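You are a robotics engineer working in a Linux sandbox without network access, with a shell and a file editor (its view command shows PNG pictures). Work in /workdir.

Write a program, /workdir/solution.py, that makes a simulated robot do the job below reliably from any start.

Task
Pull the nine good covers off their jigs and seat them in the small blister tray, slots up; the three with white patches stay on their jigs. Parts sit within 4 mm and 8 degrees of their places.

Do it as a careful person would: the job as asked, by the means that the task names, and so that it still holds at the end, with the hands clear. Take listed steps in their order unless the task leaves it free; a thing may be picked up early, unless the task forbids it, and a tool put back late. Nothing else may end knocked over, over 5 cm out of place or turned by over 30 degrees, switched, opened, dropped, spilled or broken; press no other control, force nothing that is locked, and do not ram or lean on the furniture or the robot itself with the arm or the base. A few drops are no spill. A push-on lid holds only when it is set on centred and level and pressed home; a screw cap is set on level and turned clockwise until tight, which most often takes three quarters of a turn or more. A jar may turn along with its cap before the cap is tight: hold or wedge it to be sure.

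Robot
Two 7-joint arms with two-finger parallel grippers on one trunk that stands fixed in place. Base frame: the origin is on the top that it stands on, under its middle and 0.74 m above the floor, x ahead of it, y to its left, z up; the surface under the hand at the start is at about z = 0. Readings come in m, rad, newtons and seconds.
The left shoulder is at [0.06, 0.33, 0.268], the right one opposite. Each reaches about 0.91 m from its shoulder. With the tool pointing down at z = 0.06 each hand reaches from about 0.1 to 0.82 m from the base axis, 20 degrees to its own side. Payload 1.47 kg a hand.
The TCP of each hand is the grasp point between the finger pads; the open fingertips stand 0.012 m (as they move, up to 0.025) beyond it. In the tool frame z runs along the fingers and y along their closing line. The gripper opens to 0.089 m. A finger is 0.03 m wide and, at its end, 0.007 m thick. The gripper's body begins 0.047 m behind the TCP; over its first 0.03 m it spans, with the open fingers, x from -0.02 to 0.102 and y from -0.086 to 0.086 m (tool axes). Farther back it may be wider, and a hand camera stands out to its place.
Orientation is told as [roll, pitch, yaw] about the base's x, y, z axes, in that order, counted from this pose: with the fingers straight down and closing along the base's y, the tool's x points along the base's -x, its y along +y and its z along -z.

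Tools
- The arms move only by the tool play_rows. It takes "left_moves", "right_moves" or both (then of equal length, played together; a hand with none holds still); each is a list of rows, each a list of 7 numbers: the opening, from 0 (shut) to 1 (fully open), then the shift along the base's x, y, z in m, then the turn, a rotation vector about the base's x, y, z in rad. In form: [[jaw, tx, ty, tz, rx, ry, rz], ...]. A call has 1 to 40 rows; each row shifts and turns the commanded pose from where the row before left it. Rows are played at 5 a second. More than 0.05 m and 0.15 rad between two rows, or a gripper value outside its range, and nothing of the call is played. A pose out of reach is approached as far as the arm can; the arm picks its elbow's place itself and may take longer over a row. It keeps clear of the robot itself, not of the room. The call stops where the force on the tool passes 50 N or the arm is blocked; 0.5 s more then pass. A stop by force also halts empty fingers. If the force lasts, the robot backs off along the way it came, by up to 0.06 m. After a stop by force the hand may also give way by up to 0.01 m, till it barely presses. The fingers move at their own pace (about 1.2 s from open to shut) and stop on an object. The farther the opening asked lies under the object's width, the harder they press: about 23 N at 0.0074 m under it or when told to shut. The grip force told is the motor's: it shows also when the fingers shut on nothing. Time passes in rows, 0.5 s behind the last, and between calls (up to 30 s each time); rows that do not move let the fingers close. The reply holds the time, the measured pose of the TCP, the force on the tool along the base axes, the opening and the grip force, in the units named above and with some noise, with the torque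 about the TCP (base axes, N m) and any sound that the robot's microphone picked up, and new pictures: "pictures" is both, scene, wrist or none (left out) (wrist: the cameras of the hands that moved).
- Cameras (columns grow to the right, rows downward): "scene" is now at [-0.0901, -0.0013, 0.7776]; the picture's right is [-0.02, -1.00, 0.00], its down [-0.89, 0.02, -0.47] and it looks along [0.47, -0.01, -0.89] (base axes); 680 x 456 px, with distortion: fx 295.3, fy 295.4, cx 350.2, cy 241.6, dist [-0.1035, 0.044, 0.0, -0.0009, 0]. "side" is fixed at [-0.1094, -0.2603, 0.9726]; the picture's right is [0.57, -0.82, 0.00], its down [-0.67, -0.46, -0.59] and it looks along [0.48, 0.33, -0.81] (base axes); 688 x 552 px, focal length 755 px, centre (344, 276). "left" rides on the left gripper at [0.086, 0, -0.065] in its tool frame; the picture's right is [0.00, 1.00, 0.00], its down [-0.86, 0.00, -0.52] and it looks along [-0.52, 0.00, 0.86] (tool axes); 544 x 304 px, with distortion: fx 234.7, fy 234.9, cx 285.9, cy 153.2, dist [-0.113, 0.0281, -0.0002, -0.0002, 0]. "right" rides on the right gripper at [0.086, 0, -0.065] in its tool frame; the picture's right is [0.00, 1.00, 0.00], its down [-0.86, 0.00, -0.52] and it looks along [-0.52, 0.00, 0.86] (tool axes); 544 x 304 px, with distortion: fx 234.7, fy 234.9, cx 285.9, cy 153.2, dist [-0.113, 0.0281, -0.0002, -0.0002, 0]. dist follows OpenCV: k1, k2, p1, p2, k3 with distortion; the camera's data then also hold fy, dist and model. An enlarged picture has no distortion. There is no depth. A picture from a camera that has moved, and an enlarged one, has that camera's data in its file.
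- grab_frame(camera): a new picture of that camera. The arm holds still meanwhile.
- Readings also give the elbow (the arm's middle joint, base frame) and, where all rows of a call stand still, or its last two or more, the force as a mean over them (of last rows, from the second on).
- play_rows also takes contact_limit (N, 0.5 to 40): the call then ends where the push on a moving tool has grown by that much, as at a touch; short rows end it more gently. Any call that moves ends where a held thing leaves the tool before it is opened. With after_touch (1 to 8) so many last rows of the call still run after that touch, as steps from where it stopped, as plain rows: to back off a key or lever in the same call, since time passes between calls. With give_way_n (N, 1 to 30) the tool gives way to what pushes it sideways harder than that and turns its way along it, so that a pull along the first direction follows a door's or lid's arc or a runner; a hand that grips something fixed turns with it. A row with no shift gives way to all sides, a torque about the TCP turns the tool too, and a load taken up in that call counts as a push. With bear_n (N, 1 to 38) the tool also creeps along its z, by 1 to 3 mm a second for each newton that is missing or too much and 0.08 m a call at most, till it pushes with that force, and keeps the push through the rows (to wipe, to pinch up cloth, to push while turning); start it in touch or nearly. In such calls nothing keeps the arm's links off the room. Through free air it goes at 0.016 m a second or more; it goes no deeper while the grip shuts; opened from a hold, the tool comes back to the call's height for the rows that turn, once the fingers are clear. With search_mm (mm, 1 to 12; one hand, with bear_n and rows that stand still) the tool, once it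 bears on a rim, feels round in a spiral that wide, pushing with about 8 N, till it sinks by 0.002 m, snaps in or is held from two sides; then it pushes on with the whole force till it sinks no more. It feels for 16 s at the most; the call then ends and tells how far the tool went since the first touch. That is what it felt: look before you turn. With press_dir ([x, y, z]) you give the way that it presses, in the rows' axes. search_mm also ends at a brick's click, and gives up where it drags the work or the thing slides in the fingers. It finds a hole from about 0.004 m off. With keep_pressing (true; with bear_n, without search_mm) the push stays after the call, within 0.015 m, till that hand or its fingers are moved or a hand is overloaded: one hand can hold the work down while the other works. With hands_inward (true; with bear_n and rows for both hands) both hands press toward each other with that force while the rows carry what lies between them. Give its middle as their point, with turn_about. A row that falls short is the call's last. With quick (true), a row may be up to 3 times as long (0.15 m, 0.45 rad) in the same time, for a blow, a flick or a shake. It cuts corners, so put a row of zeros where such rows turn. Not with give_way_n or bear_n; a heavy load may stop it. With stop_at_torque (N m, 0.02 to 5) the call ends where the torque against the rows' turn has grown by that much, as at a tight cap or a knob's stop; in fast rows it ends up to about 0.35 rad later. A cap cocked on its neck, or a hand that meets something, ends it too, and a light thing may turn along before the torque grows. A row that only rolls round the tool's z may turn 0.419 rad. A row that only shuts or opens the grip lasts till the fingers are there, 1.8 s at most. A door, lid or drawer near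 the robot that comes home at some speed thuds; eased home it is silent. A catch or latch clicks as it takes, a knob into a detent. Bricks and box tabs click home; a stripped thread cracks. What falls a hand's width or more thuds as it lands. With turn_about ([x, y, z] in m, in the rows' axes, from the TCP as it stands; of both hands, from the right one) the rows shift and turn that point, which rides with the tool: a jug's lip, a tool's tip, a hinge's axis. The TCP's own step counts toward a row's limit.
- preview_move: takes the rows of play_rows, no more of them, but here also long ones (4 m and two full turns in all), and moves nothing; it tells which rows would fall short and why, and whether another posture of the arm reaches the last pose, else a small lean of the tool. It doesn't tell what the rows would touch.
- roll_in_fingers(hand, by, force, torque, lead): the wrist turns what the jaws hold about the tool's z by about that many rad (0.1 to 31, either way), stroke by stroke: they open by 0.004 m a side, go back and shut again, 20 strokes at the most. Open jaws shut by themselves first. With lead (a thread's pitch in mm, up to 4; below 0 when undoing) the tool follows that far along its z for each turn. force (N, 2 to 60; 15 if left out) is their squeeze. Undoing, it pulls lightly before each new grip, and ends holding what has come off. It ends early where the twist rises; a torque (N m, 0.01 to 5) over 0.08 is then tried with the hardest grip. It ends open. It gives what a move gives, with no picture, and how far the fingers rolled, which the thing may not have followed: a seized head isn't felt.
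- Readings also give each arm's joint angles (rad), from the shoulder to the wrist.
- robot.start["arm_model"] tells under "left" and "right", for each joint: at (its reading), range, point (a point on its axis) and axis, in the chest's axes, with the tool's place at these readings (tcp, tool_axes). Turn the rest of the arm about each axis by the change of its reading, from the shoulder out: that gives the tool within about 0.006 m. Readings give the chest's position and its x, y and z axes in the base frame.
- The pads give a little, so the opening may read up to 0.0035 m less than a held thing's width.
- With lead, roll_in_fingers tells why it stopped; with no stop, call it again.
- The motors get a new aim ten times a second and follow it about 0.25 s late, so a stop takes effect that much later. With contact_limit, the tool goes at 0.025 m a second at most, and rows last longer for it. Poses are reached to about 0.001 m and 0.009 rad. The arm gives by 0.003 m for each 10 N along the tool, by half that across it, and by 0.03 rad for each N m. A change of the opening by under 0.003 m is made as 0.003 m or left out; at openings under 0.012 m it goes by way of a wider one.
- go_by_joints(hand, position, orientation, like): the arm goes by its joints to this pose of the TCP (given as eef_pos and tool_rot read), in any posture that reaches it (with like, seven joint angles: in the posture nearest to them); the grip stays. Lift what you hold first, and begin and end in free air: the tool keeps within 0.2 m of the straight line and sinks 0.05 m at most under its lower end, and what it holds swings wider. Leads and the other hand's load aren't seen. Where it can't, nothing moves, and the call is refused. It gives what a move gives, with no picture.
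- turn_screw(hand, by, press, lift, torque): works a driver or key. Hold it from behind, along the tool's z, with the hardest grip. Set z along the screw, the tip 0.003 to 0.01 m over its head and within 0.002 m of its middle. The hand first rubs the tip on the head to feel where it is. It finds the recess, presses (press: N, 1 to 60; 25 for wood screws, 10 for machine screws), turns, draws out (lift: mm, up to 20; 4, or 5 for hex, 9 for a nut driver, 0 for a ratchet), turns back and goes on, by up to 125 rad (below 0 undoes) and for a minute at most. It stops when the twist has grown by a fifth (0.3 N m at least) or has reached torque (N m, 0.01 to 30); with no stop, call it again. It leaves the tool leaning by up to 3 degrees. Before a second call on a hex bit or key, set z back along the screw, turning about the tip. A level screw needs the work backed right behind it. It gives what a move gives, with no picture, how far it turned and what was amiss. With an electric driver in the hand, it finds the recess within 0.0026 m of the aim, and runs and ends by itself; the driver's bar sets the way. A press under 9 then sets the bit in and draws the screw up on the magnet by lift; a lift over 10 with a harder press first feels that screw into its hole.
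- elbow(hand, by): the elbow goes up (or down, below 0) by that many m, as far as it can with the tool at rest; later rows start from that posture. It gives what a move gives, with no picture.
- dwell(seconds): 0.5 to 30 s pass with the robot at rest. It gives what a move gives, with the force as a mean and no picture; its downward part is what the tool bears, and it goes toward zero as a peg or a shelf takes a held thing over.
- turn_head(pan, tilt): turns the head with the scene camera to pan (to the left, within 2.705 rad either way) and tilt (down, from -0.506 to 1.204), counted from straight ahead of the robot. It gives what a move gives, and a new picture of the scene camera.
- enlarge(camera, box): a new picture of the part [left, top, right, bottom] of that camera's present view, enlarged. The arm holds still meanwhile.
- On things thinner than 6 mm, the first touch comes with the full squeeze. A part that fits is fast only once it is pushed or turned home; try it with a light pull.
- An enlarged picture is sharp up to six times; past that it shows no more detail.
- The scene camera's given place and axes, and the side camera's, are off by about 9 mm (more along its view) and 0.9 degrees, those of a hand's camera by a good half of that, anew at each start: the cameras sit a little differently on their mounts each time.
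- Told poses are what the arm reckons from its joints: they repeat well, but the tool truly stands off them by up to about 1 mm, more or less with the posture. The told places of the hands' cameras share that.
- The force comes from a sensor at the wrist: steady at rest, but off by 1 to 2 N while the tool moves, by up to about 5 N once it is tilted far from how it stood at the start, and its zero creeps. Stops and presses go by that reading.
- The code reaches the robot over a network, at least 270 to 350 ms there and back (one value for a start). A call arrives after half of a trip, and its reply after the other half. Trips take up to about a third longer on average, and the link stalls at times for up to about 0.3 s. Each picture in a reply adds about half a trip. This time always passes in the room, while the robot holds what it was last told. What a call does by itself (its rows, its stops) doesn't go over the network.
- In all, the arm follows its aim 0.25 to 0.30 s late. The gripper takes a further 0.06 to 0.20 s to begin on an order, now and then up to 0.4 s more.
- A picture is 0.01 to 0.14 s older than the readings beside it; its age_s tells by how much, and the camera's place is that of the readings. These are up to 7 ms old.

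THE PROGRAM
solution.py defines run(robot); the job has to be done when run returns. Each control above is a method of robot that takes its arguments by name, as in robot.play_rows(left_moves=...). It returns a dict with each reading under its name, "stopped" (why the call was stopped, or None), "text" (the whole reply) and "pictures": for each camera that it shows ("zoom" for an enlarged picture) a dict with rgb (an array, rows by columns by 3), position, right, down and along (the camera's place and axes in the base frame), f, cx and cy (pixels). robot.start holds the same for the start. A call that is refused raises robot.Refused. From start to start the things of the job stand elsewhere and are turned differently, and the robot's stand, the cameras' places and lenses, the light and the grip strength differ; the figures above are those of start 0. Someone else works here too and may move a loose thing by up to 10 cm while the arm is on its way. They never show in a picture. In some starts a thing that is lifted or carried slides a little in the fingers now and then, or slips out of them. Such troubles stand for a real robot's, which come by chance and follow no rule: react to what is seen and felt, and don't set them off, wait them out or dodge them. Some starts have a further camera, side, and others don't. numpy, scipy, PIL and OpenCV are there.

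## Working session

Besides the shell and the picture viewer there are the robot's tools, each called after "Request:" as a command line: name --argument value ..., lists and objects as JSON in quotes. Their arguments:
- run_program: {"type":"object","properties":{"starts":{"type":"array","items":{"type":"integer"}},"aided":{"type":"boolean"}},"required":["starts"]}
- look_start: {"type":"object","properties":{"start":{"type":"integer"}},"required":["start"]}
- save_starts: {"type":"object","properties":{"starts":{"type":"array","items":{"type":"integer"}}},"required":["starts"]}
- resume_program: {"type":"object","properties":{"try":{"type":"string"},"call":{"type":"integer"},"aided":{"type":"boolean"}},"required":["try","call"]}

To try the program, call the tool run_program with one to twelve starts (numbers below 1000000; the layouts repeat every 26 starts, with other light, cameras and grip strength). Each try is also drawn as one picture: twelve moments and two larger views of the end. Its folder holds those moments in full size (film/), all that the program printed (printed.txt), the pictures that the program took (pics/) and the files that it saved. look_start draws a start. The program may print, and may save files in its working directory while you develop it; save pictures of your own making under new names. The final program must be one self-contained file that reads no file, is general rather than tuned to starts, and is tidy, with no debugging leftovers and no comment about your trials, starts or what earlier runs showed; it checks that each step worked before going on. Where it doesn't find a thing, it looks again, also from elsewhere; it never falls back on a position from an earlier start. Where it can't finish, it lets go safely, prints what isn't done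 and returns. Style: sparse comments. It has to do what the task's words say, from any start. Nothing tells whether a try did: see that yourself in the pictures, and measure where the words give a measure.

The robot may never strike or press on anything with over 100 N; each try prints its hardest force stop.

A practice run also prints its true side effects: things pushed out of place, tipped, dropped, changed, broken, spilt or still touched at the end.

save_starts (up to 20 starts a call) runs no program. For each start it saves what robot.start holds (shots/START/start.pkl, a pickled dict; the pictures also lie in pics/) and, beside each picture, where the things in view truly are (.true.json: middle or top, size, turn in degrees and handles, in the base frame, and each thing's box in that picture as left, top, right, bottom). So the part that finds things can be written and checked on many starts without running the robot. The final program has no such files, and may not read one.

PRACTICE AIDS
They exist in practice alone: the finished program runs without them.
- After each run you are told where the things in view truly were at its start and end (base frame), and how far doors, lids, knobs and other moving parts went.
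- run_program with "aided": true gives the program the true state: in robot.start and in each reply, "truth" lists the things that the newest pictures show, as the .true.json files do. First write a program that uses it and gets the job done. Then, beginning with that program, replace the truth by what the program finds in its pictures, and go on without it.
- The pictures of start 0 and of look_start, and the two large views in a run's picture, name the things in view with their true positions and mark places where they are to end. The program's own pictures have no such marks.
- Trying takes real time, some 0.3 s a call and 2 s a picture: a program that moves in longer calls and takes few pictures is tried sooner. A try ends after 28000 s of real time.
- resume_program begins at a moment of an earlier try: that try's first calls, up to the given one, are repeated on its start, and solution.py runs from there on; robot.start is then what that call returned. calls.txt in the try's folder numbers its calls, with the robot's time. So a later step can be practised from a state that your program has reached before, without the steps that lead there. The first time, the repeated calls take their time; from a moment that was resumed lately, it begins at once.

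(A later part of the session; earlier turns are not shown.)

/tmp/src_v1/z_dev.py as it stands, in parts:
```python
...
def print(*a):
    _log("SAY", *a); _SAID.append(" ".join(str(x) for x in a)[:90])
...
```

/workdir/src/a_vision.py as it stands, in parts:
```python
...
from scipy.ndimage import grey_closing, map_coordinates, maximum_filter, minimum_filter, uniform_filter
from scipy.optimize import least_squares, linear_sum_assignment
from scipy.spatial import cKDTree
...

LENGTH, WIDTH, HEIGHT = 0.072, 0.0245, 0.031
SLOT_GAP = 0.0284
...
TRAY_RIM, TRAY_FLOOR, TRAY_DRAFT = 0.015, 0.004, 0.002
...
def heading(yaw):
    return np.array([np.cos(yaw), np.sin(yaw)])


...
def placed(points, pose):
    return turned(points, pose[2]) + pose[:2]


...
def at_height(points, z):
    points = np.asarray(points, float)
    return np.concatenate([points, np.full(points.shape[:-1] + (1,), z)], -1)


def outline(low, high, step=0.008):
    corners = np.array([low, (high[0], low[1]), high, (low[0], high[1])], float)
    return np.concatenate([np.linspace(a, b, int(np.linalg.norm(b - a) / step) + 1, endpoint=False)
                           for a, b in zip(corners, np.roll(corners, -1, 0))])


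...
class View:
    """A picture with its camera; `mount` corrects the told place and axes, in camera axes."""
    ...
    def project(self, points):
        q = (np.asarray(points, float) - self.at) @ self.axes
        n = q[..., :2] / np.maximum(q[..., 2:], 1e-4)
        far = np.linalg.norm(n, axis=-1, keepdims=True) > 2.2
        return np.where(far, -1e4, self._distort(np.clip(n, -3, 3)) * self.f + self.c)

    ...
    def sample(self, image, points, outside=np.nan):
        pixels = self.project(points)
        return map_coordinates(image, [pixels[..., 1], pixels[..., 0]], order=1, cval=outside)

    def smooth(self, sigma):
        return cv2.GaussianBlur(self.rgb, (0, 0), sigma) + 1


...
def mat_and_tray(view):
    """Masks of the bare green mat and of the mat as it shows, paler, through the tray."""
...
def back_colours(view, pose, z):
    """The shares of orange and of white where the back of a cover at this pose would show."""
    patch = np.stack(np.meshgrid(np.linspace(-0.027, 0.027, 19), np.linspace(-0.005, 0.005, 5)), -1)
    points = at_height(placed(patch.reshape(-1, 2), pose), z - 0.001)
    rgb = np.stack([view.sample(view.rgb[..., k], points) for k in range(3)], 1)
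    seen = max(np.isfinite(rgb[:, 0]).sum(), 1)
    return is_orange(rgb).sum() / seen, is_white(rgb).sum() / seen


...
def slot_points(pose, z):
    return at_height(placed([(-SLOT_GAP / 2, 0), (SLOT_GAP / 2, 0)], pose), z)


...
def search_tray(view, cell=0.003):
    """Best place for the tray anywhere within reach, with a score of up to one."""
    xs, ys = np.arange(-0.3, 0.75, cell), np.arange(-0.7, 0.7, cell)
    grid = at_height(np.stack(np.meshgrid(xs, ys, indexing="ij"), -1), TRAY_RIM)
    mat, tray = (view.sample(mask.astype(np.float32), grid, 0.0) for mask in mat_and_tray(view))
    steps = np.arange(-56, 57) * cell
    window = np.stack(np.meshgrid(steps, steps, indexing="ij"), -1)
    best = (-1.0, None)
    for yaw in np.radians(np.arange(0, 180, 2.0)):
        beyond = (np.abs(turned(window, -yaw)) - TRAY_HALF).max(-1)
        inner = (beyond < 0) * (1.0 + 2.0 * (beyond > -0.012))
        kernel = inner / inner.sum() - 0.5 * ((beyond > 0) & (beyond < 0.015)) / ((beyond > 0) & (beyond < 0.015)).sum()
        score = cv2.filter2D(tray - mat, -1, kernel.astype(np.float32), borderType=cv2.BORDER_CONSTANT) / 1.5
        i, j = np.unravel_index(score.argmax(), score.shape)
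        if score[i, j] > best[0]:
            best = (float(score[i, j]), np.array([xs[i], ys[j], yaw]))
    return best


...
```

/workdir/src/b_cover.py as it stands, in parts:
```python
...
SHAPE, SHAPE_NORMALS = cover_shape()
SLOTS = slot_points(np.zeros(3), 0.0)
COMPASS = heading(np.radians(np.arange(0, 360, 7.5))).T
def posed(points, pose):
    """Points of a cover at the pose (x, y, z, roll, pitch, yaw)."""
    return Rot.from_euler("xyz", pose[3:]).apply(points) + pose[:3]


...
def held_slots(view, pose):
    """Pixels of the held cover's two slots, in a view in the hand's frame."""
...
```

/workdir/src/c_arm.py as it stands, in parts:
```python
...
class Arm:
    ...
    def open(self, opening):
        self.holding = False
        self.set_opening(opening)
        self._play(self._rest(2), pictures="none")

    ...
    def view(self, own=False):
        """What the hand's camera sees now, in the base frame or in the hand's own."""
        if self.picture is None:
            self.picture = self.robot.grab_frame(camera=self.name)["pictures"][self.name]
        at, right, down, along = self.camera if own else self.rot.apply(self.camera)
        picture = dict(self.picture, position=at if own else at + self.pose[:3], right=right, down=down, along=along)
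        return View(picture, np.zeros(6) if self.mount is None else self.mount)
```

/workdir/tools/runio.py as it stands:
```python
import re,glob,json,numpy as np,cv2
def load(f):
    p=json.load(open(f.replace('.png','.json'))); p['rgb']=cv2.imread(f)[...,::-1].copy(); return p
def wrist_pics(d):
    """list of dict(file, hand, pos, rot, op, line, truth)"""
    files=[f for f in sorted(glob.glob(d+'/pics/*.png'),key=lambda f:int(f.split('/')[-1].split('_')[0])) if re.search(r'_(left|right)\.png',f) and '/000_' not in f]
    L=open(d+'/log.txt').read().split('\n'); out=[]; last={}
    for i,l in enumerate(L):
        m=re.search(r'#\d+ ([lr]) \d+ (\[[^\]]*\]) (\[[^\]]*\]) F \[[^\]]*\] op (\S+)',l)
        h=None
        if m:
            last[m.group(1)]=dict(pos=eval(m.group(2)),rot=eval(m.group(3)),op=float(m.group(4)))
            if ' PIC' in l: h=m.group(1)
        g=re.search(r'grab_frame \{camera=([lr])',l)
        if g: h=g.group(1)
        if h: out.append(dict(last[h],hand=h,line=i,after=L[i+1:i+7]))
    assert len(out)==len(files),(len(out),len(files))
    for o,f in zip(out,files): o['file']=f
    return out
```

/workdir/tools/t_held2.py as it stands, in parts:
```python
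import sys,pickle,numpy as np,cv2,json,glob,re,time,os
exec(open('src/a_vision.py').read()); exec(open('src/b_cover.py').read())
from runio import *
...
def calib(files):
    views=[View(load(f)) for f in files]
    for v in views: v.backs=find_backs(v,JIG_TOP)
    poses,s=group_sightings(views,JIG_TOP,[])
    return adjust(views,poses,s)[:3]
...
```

```bash
cd /workdir && cat > /tmp/new_held.py <<'EOF'
from scipy.optimize import minimize
def orangeness(view, sigma):
    rgb = view.smooth(sigma)
    return np.clip((rgb[..., 0] / rgb[..., 1] - 1.2) / 0.7 + 0.5, 0, 1)


def fit_held2(view, slots, pitch, w=1.0, off=1.2):
    """The pose between the fingers that has these slots and the clearest outline, near the last pitch."""
    orange, rays = orangeness(view, 0.6), view.rays(slots)

    def by_slots(tilt, stretch):
        depths = np.linalg.solve(rays[:, ::2].T * (-1, 1), (SLOT_GAP + stretch) * heading(-tilt))
        return np.r_[view.at + depths @ rays / 2, 0, tilt, 0]

    def cost(pose):
        pixels = view.project(posed(np.r_[SLOTS, SHAPE], pose))
        rim = pixels[(pixels @ COMPASS.T).argmax(0)]
        inner, outer = (map_coordinates(orange, (rim + k * COMPASS).T[::-1], order=1) for k in (-off, off))
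        return np.sum(outer - inner) + w * np.sum((pixels[:2] - slots) ** 2) + 15 * abs(pose[4] - pitch)

    pose = min(itertools.starmap(by_slots, itertools.product(pitch + np.arange(-0.45, 0.45, 0.015), (-0.0007, 0, 0.0007))), key=cost)
    steps = np.diag([0.001, 0.0005, 0.001, 0, 0.015, 0])[[0, 1, 2, 4]]
    fit = minimize(lambda x: cost(pose + x @ steps), np.zeros(4), method="Nelder-Mead", options=dict(initial_simplex=np.eye(5, 4), maxfev=150))
    return -fit.fun, pose + fit.x @ steps
EOF
cat > tools/t_held4.py <<'EOF'
exec(open('tools/t_held2.py').read().split("if __name__")[0])
exec(open('/tmp/new_held.py').read())
C=pickle.load(open('/tmp/held.pkl','rb'))
for kw in (dict(w=1),dict(w=.3),dict(w=.5,off=1.8)):
  rows=[];names=[]; t0=time.time()
  for f,p,m,t in C:
    v=View(p,m); prior=np.array([0,0,-.005,0,0,0.])
    s=held_slots(v,prior)
    if s is None or t is None or abs(t[2])>.02: continue
    sc,q=fit_held2(v,s,0.,**kw)
    rows.append(np.r_[(q[:3]-t)*1000,np.degrees(q[4]),sc]); names.append(f.split('/')[1])
  rows=np.array(rows); names=np.array(names)
  for n in sorted(set(names)): r=rows[names==n]; print(n,len(r),'mean',r.mean(0),'sd',r.std(0),'max',np.abs(r[:,:4]).max(0),'minscore %.1f'%r[:,4].min())
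  print(kw,(time.time()-t0)/len(C))
EOF
python3 tools/t_held4.py | cut -c1-150 | tail -60
```

```text
012_start29 24 mean [ 1.  -1.7  0.   0.7 28.1] sd [1.  0.3 0.6 0.4 4.4] max [3.4 2.3 1.2 1.4] minscore 18.7
012_start32 17 mean [ 1.5  1.1 -1.3 -0.4 23.7] sd [0.7 0.4 0.7 0.4 4.8] max [3.1 2.1 2.7 0.9] minscore 15.2
012_start37 16 mean [ 1.1 -0.1 -1.7 -0.2 26.9] sd [0.8 0.3 0.7 0.5 5.7] max [2.4 0.9 3.  1.1] minscore 17.9
012_start44 44 mean [-0.6 -0.6 -1.8 -0.2 23.5] sd [0.6 0.4 0.6 0.5 3.4] max [1.4 1.3 3.3 1.6] minscore 14.0
012_start45 18 mean [ 1.9  0.7 -1.6 -0.2 27. ] sd [1.  0.3 0.8 0.4 6. ] max [3.8 1.3 2.7 1.1] minscore 16.6
012_start47 17 mean [ 1.1  1.8  1.3  0.7 27.6] sd [0.7 0.3 0.5 0.3 3.5] max [2.5 2.3 2.2 1.2] minscore 22.6
012_start49 18 mean [ 0.9  1.2 -1.3 -0.1 26.5] sd [1.1 0.4 0.9 0.5 6.1] max [3.1 2.  3.  1.1] minscore 16.4
012_start51 41 mean [ 1.4  0.2 -1.7 -0.1 25.1] sd [0.6 0.3 0.5 0.2 4.6] max [3.1 0.7 3.  0.7] minscore 14.3
{'w': 1} 0.06221104599535465
012_start29 24 mean [ 1.1 -1.7  0.   0.9 29. ] sd [1.  0.3 0.5 0.3 4.1] max [3.5 2.4 1.  1.6] minscore 19.8
012_start32 17 mean [ 1.5  1.  -1.  -0.1 24.4] sd [0.7 0.4 0.6 0.2 4.7] max [3.1 2.  2.3 0.6] minscore 16.6
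012_start37 16 mean [ 1.1 -0.1 -1.5  0.1 27.4] sd [0.8 0.3 0.7 0.3 5.6] max [2.6 0.8 2.8 0.7] minscore 18.2
012_start44 44 mean [-0.7 -0.7 -1.6  0.  24.5] sd [0.6 0.4 0.5 0.3 3.3] max [1.5 1.3 2.7 0.8] minscore 15.9
012_start45 18 mean [ 1.9  0.6 -1.4  0.  27.9] sd [1.  0.3 0.7 0.2 5.8] max [4.1 1.2 2.6 0.7] minscore 17.9
012_start47 17 mean [ 1.1  1.8  1.3  0.9 27.9] sd [0.7 0.3 0.5 0.3 3.3] max [2.6 2.3 2.2 1.4] minscore 23.1
012_start49 18 mean [ 0.8  1.2 -1.   0.2 27.2] sd [1.1 0.4 0.8 0.3 5.9] max [3.1 2.  2.4 0.9] minscore 17.6
012_start51 41 mean [ 1.4  0.1 -1.6  0.1 25.5] sd [0.7 0.3 0.5 0.2 4.6] max [3.3 0.7 2.9 0.7] minscore 15.3
{'w': 0.3} 0.06339522916823626
012_start29 24 mean [ 1.1 -1.7  0.   1.  36. ] sd [0.9 0.3 0.6 0.4 5.1] max [3.5 2.4 1.1 1.9] minscore 25.0
012_start32 17 mean [ 1.5  1.1 -1.1 -0.1 30.7] sd [0.7 0.4 0.6 0.2 5.6] max [3.  2.  2.4 0.5] minscore 21.0
012_start37 16 mean [ 0.9 -0.  -1.3  0.1 33.2] sd [0.7 0.3 0.7 0.4 6.4] max [2.2 0.8 2.5 0.7] minscore 22.9
012_start44 44 mean [-0.7 -0.6 -1.7 -0.  30.5] sd [0.6 0.4 0.5 0.3 4. ] max [1.4 1.2 3.1 1. ] minscore 20.0
012_start45 18 mean [ 1.9  0.6 -1.5  0.  33.8] sd [1.  0.3 0.7 0.3 6.8] max [3.8 1.3 2.6 0.7] minscore 22.2
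012_start47 17 mean [ 1.1  1.8  1.4  0.9 35.3] sd [0.6 0.4 0.5 0.4 3.7] max [2.5 2.4 2.3 2.2] minscore 30.1
012_start49 18 mean [ 0.8  1.2 -1.2  0.2 33.4] sd [1.  0.4 0.8 0.4 6.9] max [3.1 2.  2.6 0.9] minscore 22.5
012_start51 41 mean [ 0.4  0.2 -0.9  0.5 32.1] sd [3.6 0.3 2.6 1.4 5.6] max [12.7  0.7  8.4  5.7] minscore 20.3
{'w': 0.5, 'off': 1.8} 0.06377756968140602
```

```bash
cd /workdir && cp -r src /tmp/src_v2 && cat > src/b_cover.py <<'EOF'


# ---------------------------------------------------------------- covers, by their shape

def cover_ends(curl_in=0.0052, curl_along=0.0044, foot=0.0056):
    """Points on the outside of a cover's curled ends, about the middle of its back."""
    around, curl = np.meshgrid(np.linspace(0, np.pi / 2, 12), np.linspace(0, np.pi / 2, 7))
    x, inset = LENGTH / 2 - curl_along * (1 - np.sin(curl)), curl_in * (1 - np.cos(curl))
    cos, sin = np.abs(np.cos(around)), np.sin(around)
    back = [x, (WIDTH / 2 - inset) * cos ** 0.81, (ARCH - inset) * sin ** 0.81 - ARCH]
    feet = [np.minimum(x, LENGTH / 2 - foot * (1 - sin)), WIDTH / 2 - inset, foot * (1 - cos) - HEIGHT]
    quarter = np.concatenate([np.stack(part, -1).reshape(-1, 3) for part in (back, feet)])
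    return np.concatenate([quarter * (i, j, 1) for i in (-1, 1) for j in (-1, 1)])


def cover_shell(slices=12, wall=0.002):
    """Points all over a cover's orange outside, about its centre, and their normals scaled by area."""
    around = np.linspace(0, np.pi / 2, 5)
    half = np.r_[[(WIDTH / 2 - wall, -HEIGHT)], [(WIDTH / 2, z) for z in np.linspace(-HEIGHT, -ARCH, 4, endpoint=False)],
                 np.c_[WIDTH / 2 * np.cos(around) ** 0.81, ARCH * (np.sin(around) ** 0.81 - 1)]]
    profile = np.r_[half, half[-2::-1] * (-1, 1)] + (0, HEIGHT / 2)
    strips, step = list(zip((profile[1:] + profile[:-1]) / 2, np.diff(profile, axis=0))), (LENGTH - wall) / slices
    shell = [(step * (k - (slices - 1) / 2), *at, 0, dz * step, -dy * step) for k in range(slices) for at, (dy, dz) in strips]
    shell += [(end * LENGTH / 2, *(0.88 * at), end * 2 * wall * np.hypot(*run), 0, 0) for end in (-1, 1) for at, run in strips]
    return np.hsplit(np.array(shell), 2)


ENDS, (SHELL, SHELL_NORMALS) = cover_ends(), cover_shell()
SLOTS = slot_points(np.zeros(3), 0.0)
COMPASS = heading(np.radians(np.arange(0, 360, 7.5))).T


def turn_of(pose):
    """The rotation of a cover at the pose (x, y, z, roll, pitch, yaw)."""
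    return Rot.from_euler("xyz", pose[..., 3:])


def posed(points, pose):
    return turn_of(pose).apply(points) + pose[:3]


def orangeness(view):
    rgb = view.smooth(0.6)
    return np.clip((rgb[..., 0] / rgb[..., 1] - 1.2) / 0.7 + 0.5, 0, 1)


def held_slots(view, pose):
    """Pixels of the held cover's two slots, in a view in the hand's frame."""
    xs, ys = np.arange(-0.04, 0.04, 0.0002), np.arange(-0.0065, 0.0065, 0.0002)
    grid = at_height(plane_grid(xs, ys), pose[2])
    red, green = (view.sample(view.smooth(0.5)[..., k], grid, 1.0) for k in (0, 1))
    dark = uniform_filter(1 - red / grey_closing(red, (21, 1)), (5, 27))
    warm = minimum_filter(uniform_filter(red / green, (9, 45)), (41, 1)) > 1.08
    peaks = grid[(dark == maximum_filter(dark, (31, 131))) & (dark > 0.14) & warm & (np.abs(ys) < 0.004)]
    pairs = [(a, b) for a, b in itertools.combinations(peaks, 2) if 0.018 < b[0] - a[0] < 0.04]
    pair = min(pairs, key=lambda pair: abs(pair[0][0] + pair[1][0] - 2 * pose[0]), default=None)
    return pair and view.project(pair)


def fit_held(view, slots, pitch):
    """The pose between the fingers that has these slots and the clearest outline; None if none is clear."""
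    orange, rays = orangeness(view), view.rays(slots)

    def by_slots(tilt, stretch):
        depths = np.linalg.solve(rays[:, ::2].T * (-1, 1), (SLOT_GAP + stretch) * heading(-tilt))
        return np.r_[view.at + depths @ rays / 2, 0, tilt, 0]

    def cost(pose):
        pixels = view.project(posed(np.r_[SLOTS, ENDS], pose))
        rim = pixels[(pixels @ COMPASS.T).argmax(0)]
        inner, outer = (map_coordinates(orange, (rim + k * COMPASS).T[::-1], order=1) for k in (-1.2, 1.2))
        return np.sum(outer - inner) + 0.3 * np.sum((pixels[:2] - slots) ** 2) + 15 * abs(pose[4] - pitch)

    guesses = itertools.product(pitch + np.arange(-0.45, 0.45, 0.015), (-0.0007, 0, 0.0007))
    pose = min(itertools.starmap(by_slots, guesses), key=cost)
    steps = np.diag([0.001, 0.0005, 0.001, 0, 0.015, 0])[[0, 1, 2, 4]]
    fit = minimize(lambda x: cost(pose + x @ steps), np.zeros(4), method="Nelder-Mead",
                   options=dict(initial_simplex=np.eye(5, 4), maxfev=150))
    return pose + fit.x @ steps if fit.fun < -8 else None


class Sight:
    """A view as evidence of loose covers: 1 where it is orange, -1 where not, 0 where it cannot tell."""

    def __init__(self, view, known):
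        self.view = view
        hidden = (view.smooth(1.0).max(-1) < 45).astype(np.uint8)
        for corners in known:
            pixels = view.project(corners)
            if (pixels > -1e4).all():
                cv2.fillConvexPoly(hidden, cv2.convexHull(pixels.astype(np.int32)), 1)
        self.orange = cv2.GaussianBlur((2 * orangeness(view) - 1) * (1 - hidden), (0, 0), 0.8)
        self.mat = cv2.GaussianBlur(np.float32(np.any(mat_and_tray(view), 0) * (1 - hidden)), (0, 0), 0.8)

    def weigh(self, poses):
        """For each pose of a cover's centre: the evidence for it, and the most that there could be."""
        turns = turn_of(poses).inv().as_matrix()
        points, toward = SHELL @ turns + poses[:, None, :3], self.view.at - poses[:, :3]
        toward /= np.linalg.norm(toward, axis=1, keepdims=True)
        facing = (SHELL_NORMALS @ turns @ toward[..., None])[..., 0] / (LENGTH * WIDTH)
        orange, mat = (self.view.sample(image, points, 0.0) for image in (self.orange, self.mat))
        front, back = np.maximum(facing, 0), np.maximum(-facing, 0)
        return np.array([np.sum(front * orange - 0.5 * back * mat, 1), np.sum(front * np.abs(orange), 1)])


def fit_loose(sights, xy):
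    """The pose of the centre of a cover that lies anyhow near xy; None if the sights show none."""
    random, fits = np.random.default_rng(0), []
    for roll, pitch in np.radians([(0, 0), (90, 0), (135, 0), (180, 0), (225, 0), (270, 0), (0, 90), (180, 90)]):
        poses = np.array([(*xy, 0.025, roll, pitch, yaw) for yaw in np.arange(0, np.pi, 0.2)])
        for scale in 0.8 ** np.arange(13):
            spread = scale * np.array([0.012, 0.012, 0.012, 0.2, 0.2, 0.25])
            poses = np.r_[poses, np.repeat(poses, 14, 0) + spread * random.standard_normal((14 * len(poses), 6))]
            evidence, most = sum(sight.weigh(poses) for sight in sights)
            order = np.argsort(-evidence)[:8]
            poses, best = poses[order], (evidence[order[0]], most[order[0]])
        fits.append((*best, poses[0]))
    evidence, most, pose = max(fits, key=lambda fit: fit[0])
    return pose if evidence > max(0.3, 0.5 * most) and 0.005 < pose[2] < 0.08 else None
EOF
python3 - <<'EOF'
s=open('src/a_vision.py').read()
s=s.replace("LENGTH, WIDTH, HEIGHT = 0.072, 0.0245, 0.031","LENGTH, WIDTH, HEIGHT, ARCH = 0.072, 0.0245, 0.031, 0.0138")
s=s.replace("import least_squares, linear_sum_assignment","import least_squares, linear_sum_assignment, minimize")
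s=s.replace('''def outline(low''','''def plane_grid(xs, ys):
    return np.stack(np.meshgrid(xs, ys, indexing="ij"), -1)


def box_grid(low, high, counts=(2, 2, 2)):
    return np.array(list(itertools.product(*map(np.linspace, low, high, counts))))


def outline(low''')
s=s.replace("np.stack(np.meshgrid(np.linspace(-0.027, 0.027, 19), np.linspace(-0.005, 0.005, 5)), -1)","plane_grid(np.linspace(-0.027, 0.027, 19), np.linspace(-0.005, 0.005, 5))")
s=s.replace('at_height(np.stack(np.meshgrid(xs, ys, indexing="ij"), -1), TRAY_RIM)','at_height(plane_grid(xs, ys), TRAY_RIM)')
s=s.replace('np.stack(np.meshgrid(steps, steps, indexing="ij"), -1)','plane_grid(steps, steps)')
open('src/a_vision.py','w').write(s)
EOF
cat > /tmp/t_loose0.py <<'EOF'
exec(open('tools/t_held2.py').read().split("if __name__")[0])
np.set_printoptions(precision=3)
for d,fs,xy,tr in (('runs/012_start32',(81,88,98,108),(.28,-.01),'[0.289, -0.021, 0.015] -90 tilt 136'),('runs/012_start37',(102,109,119),(.29,.05),'')):
    W=wrist_pics(d); m,top,jigs=calib([w['file'] for w in W[:5]])
    known=[np.c_[placed(b[:,:2],j),b[:,2]] for j in jigs for b in (box_grid((-.04,-.016,.1),(.04,.016,.143)),box_grid((-.01,-.01,.015),(.01,.01,.1)))]
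    S=[Sight(View(load(d+'/pics/%03d_right.png'%i),m),known) for i in fs]
    t=time.time(); p=fit_loose(S,xy); print(p[:3],np.degrees(p[3:]),[s.weigh(p[None])[:,0] for s in S],time.time()-t)
EOF
python3 /tmp/t_loose0.py; grep -h "TRUE good" runs/012_start37/log.txt | grep -v "tilt [0-3] " | head -3
```

```text
  142.2       TRUE good cover [0.288, 0.013, 0.012] -90.0 tilt 90 [0.0, 0.025]Traceback (most recent call last):
  File "/tmp/t_loose0.py", line 1, in <module>
    exec(open('tools/t_held2.py').read().split("if __name__")[0])
    ~~~~^^^^^^^^^^^^^^^^^^^^^^^^^^^^^^^^^^^^^^^^^^^^^^^^^^^^^^^^^
  File "<string>", line 3, in <module>
ModuleNotFoundError: No module named 'runio'
```

```bash
cd /workdir && cp /tmp/t_loose0.py tools/ && python3 tools/t_loose0.py
```

```text
Traceback (most recent call last):
  File "/workdir/tools/t_loose0.py", line 7, in <module>
    t=time.time(); p=fit_loose(S,xy); print(p[:3],np.degrees(p[3:]),[s.weigh(p[None])[:,0] for s in S],time.time()-t)
                                            ~^^^^
TypeError: 'NoneType' object is not subscriptable
```

```bash
cd /workdir && cat > tools/loosedbg.py <<'EOF'
def fit_dbg(S,xy):
    src=open('src/b_cover.py').read(); src=src[src.index('def fit_loose'):].replace('def fit_loose','def _fl').replace('    evidence, most, pose = max(','    return fits\n    evidence, most, pose = max(')
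    g=dict(globals()); exec(src,g); return g['_fl'](S,xy)
def crops(S,p,size=130):
    out=[]
    for s in S:
        c=s.view.project(p[:3]); r=.06*s.view.f[0]/np.linalg.norm(s.view.at-p[:3]); k=size/(2*r)
        M=np.array([[k,0,size/2-k*c[0]],[0,k,size/2-k*c[1]]])
        im=cv2.warpAffine(s.view.rgb[...,::-1].astype(np.uint8),M,(size,size),flags=cv2.INTER_CUBIC)
        P=posed(SHELL,p); N=turn_of(p).apply(SHELL_NORMALS); f=np.sum(N*(s.view.at-P),1)>0
        for q in (s.view.project(P[f])-c)*k+size/2: cv2.circle(im,(int(q[0]),int(q[1])),0,(255,255,0),-1)
        o=cv2.warpAffine(((s.orange+1)*127).astype(np.uint8),M,(size,size))
        out.append(np.vstack([im,cv2.cvtColor(o,cv2.COLOR_GRAY2BGR)]))
    return np.hstack(out)
EOF
cat > tools/t_loose0.py <<'EOF'
exec(open('tools/t_held2.py').read().split("if __name__")[0]); exec(open('tools/loosedbg.py').read())
np.set_printoptions(precision=3); ims=[]
for d,fs,xy,tr in (('runs/012_start32',(81,88,98,108),(.28,-.01),'[0.289, -0.021, 0.015] -90 tilt 136'),('runs/012_start37',(102,109,119),(.29,.02),'')):
    W=wrist_pics(d); m,top,jigs=calib([w['file'] for w in W[:5]])
    known=[np.c_[placed(b[:,:2],j),b[:,2]] for j in jigs for b in (box_grid((-.04,-.016,.1),(.04,.016,.143)),box_grid((-.01,-.01,.015),(.01,.01,.1)))]
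    S=[Sight(View(load(d+'/pics/%03d_right.png'%i),m),known) for i in fs]
    t=time.time(); F=fit_dbg(S,xy); print(time.time()-t)
    for e,mo,p in F: print('%.2f %.2f'%(e,mo),p[:3],np.degrees(p[3:]).round())
    ims.append(crops(S,max(F,key=lambda f:f[0])[2],160))
cv2.imwrite('/tmp/m.png',np.hstack(ims))
EOF
python3 tools/t_loose0.py
```

```text
2.7856311798095703
0.32 0.96 [ 0.298 -0.024 -0.   ] [-24. -34. 108.]
0.68 0.78 [ 0.296 -0.025 -0.003] [133.  -7.  92.]
0.69 0.74 [ 0.294 -0.023  0.002] [134.   2.  89.]
0.56 0.76 [ 0.31  -0.023  0.003] [193.   1.  89.]
0.57 0.90 [ 0.315 -0.027 -0.012] [197.  -5.  88.]
0.23 1.27 [ 0.291 -0.023 -0.003] [270.   3.  89.]
0.44 0.65 [ 0.308 -0.027  0.011] [ -3. 128. 107.]
0.44 0.76 [ 0.314 -0.027 -0.006] [184.  44.  72.]
1.9307575225830078
2.77 2.77 [ 0.301  0.011 -0.01 ] [33. 17. 82.]
2.74 2.76 [ 0.299  0.01  -0.005] [41.  5. 87.]
2.59 2.59 [0.293 0.012 0.006] [55. 16. 84.]
2.53 2.54 [ 0.296  0.011 -0.002] [253.  -4.  90.]
2.77 2.79 [ 0.298  0.009 -0.013] [277.   9.  85.]
2.77 2.77 [ 0.297  0.01  -0.011] [284.  15.  83.]
2.63 2.63 [ 0.302  0.011 -0.013] [21. 29. 81.]
2.30 2.30 [0.291 0.012 0.014] [180. 161.  95.]
```

View /tmp/m.png

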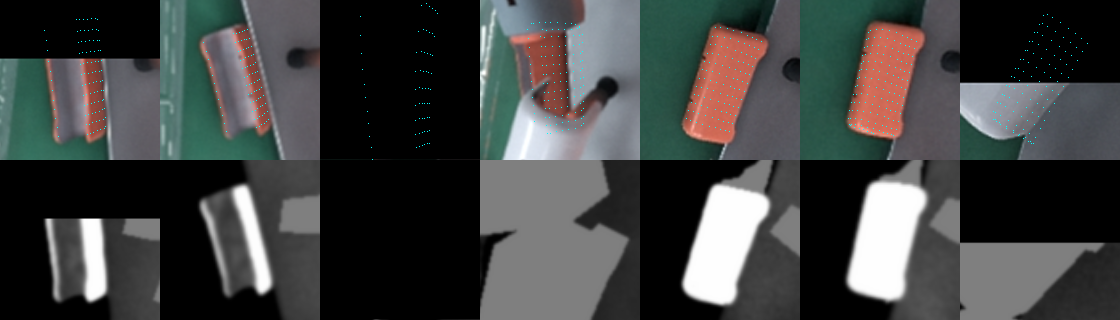

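```bash
cd /workdir && python3 - <<'EOF'
s=open('src/b_cover.py').read()
a=s.index('class Sight')
s=s[:a]+'''class Sight:
    """A view as evidence of loose covers: 1 where it is orange, -1 where not, 0 where it cannot tell."""

    def __init__(self, view, known):
        self.view = view
        shown = (view.smooth(1.0).max(-1) > 45).astype(np.float32)
        for pixels in map(view.project, known):
            if (pixels > -1e4).all():
                cv2.fillConvexPoly(shown, cv2.convexHull(pixels.astype(np.int32)), 0)
        self.orange = np.clip(5 * orangeness(view) - 3, -1, 1) * shown
        self.mat = np.any(mat_and_tray(view), 0) * shown

    def weigh(self, poses, near):
        """For each pose of a cover's centre near that point: the evidence for it, and the most there could be."""
        turns, toward = turn_of(poses).inv().as_matrix(), self.view.at - poses[:, :3]
        toward *= np.sum((self.view.at - near) ** 2) / np.linalg.norm(toward, axis=1, keepdims=True) ** 3
        facing = (SHELL_NORMALS @ turns @ toward[..., None])[..., 0] / (LENGTH * WIDTH)
        points = SHELL @ turns + poses[:, None, :3]
        orange, mat = (self.view.sample(image, points, 0.0) for image in (self.orange, self.mat))
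        front, back = np.maximum(facing, 0), np.maximum(-facing, 0)
        return np.array([np.sum(front * orange - 0.5 * back * mat, 1), np.sum(front * np.abs(orange), 1)])


def fit_loose(sights, near):
    """The pose of the centre of a cover that lies anyhow near that point; None if the sights show none."""
    random, fits = np.random.default_rng(0), []
    for roll, pitch in np.radians([(0, 0), (90, 0), (135, 0), (180, 0), (225, 0), (270, 0), (0, 90), (180, 90)]):
        poses = np.array([(*near, roll, pitch, yaw) for yaw in np.arange(0, np.pi, 0.2)])
        for scale in 0.8 ** np.arange(13):
            spread = scale * np.array([0.012, 0.012, 0.012, 0.2, 0.2, 0.25])
            poses = np.r_[poses, np.repeat(poses, 14, 0) + spread * random.standard_normal((14 * len(poses), 6))]
            poses[:, 2] = np.maximum(poses[:, 2], (turn_of(poses).as_matrix()[:, 2] @ -SHELL.T).max(1))
            evidence, most = sum(sight.weigh(poses, near) for sight in sights)
            order = np.argsort(-evidence)[:8]
            poses, best = poses[order], (evidence[order[0]], most[order[0]])
        fits.append((*best, poses[0]))
    evidence, most, pose = max(fits, key=lambda fit: fit[0])
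    return pose if evidence > max(0.3, 0.5 * most) and pose[2] < 0.08 else None
'''
open('src/b_cover.py','w').write(s)
EOF
sed -i 's/(.28,-.01)/(.28,-.01,.02)/; s/(.29,.02)/(.29,.02,.02)/' tools/t_loose0.py; python3 tools/t_loose0.py
```

```text
2.5443689823150635
-0.12 1.53 [ 0.296 -0.021  0.02 ] [-17.   1.  88.]
0.60 0.71 [ 0.29  -0.023  0.015] [136.   1.  90.]
0.60 0.70 [ 0.29  -0.023  0.015] [138.   1.  90.]
0.52 0.69 [ 0.289 -0.021  0.019] [140.   1.  92.]
0.42 0.67 [ 0.302 -0.022  0.029] [182.   4.  89.]
-0.08 0.30 [ 0.318 -0.002  0.054] [199. -23. 183.]
0.31 0.70 [ 0.301 -0.021  0.034] [  2. 138. 107.]
0.06 0.50 [ 0.303 -0.026  0.039] [196.  76.  -7.]
1.843536615371704
2.61 2.71 [0.287 0.015 0.022] [20.  6. 88.]
2.51 2.60 [0.286 0.015 0.022] [55. -4. 91.]
2.49 2.59 [0.285 0.016 0.025] [55. -8. 92.]
2.47 2.51 [0.286 0.016 0.021] [252.   4.  88.]
2.60 2.63 [0.286 0.014 0.018] [265.  10.  85.]
2.55 2.61 [0.285 0.015 0.02 ] [262.  -2.  90.]
2.34 2.48 [0.282 0.019 0.032] [-1. 31. 78.]
2.13 2.40 [0.278 0.017 0.039] [231.  42.  70.]
```

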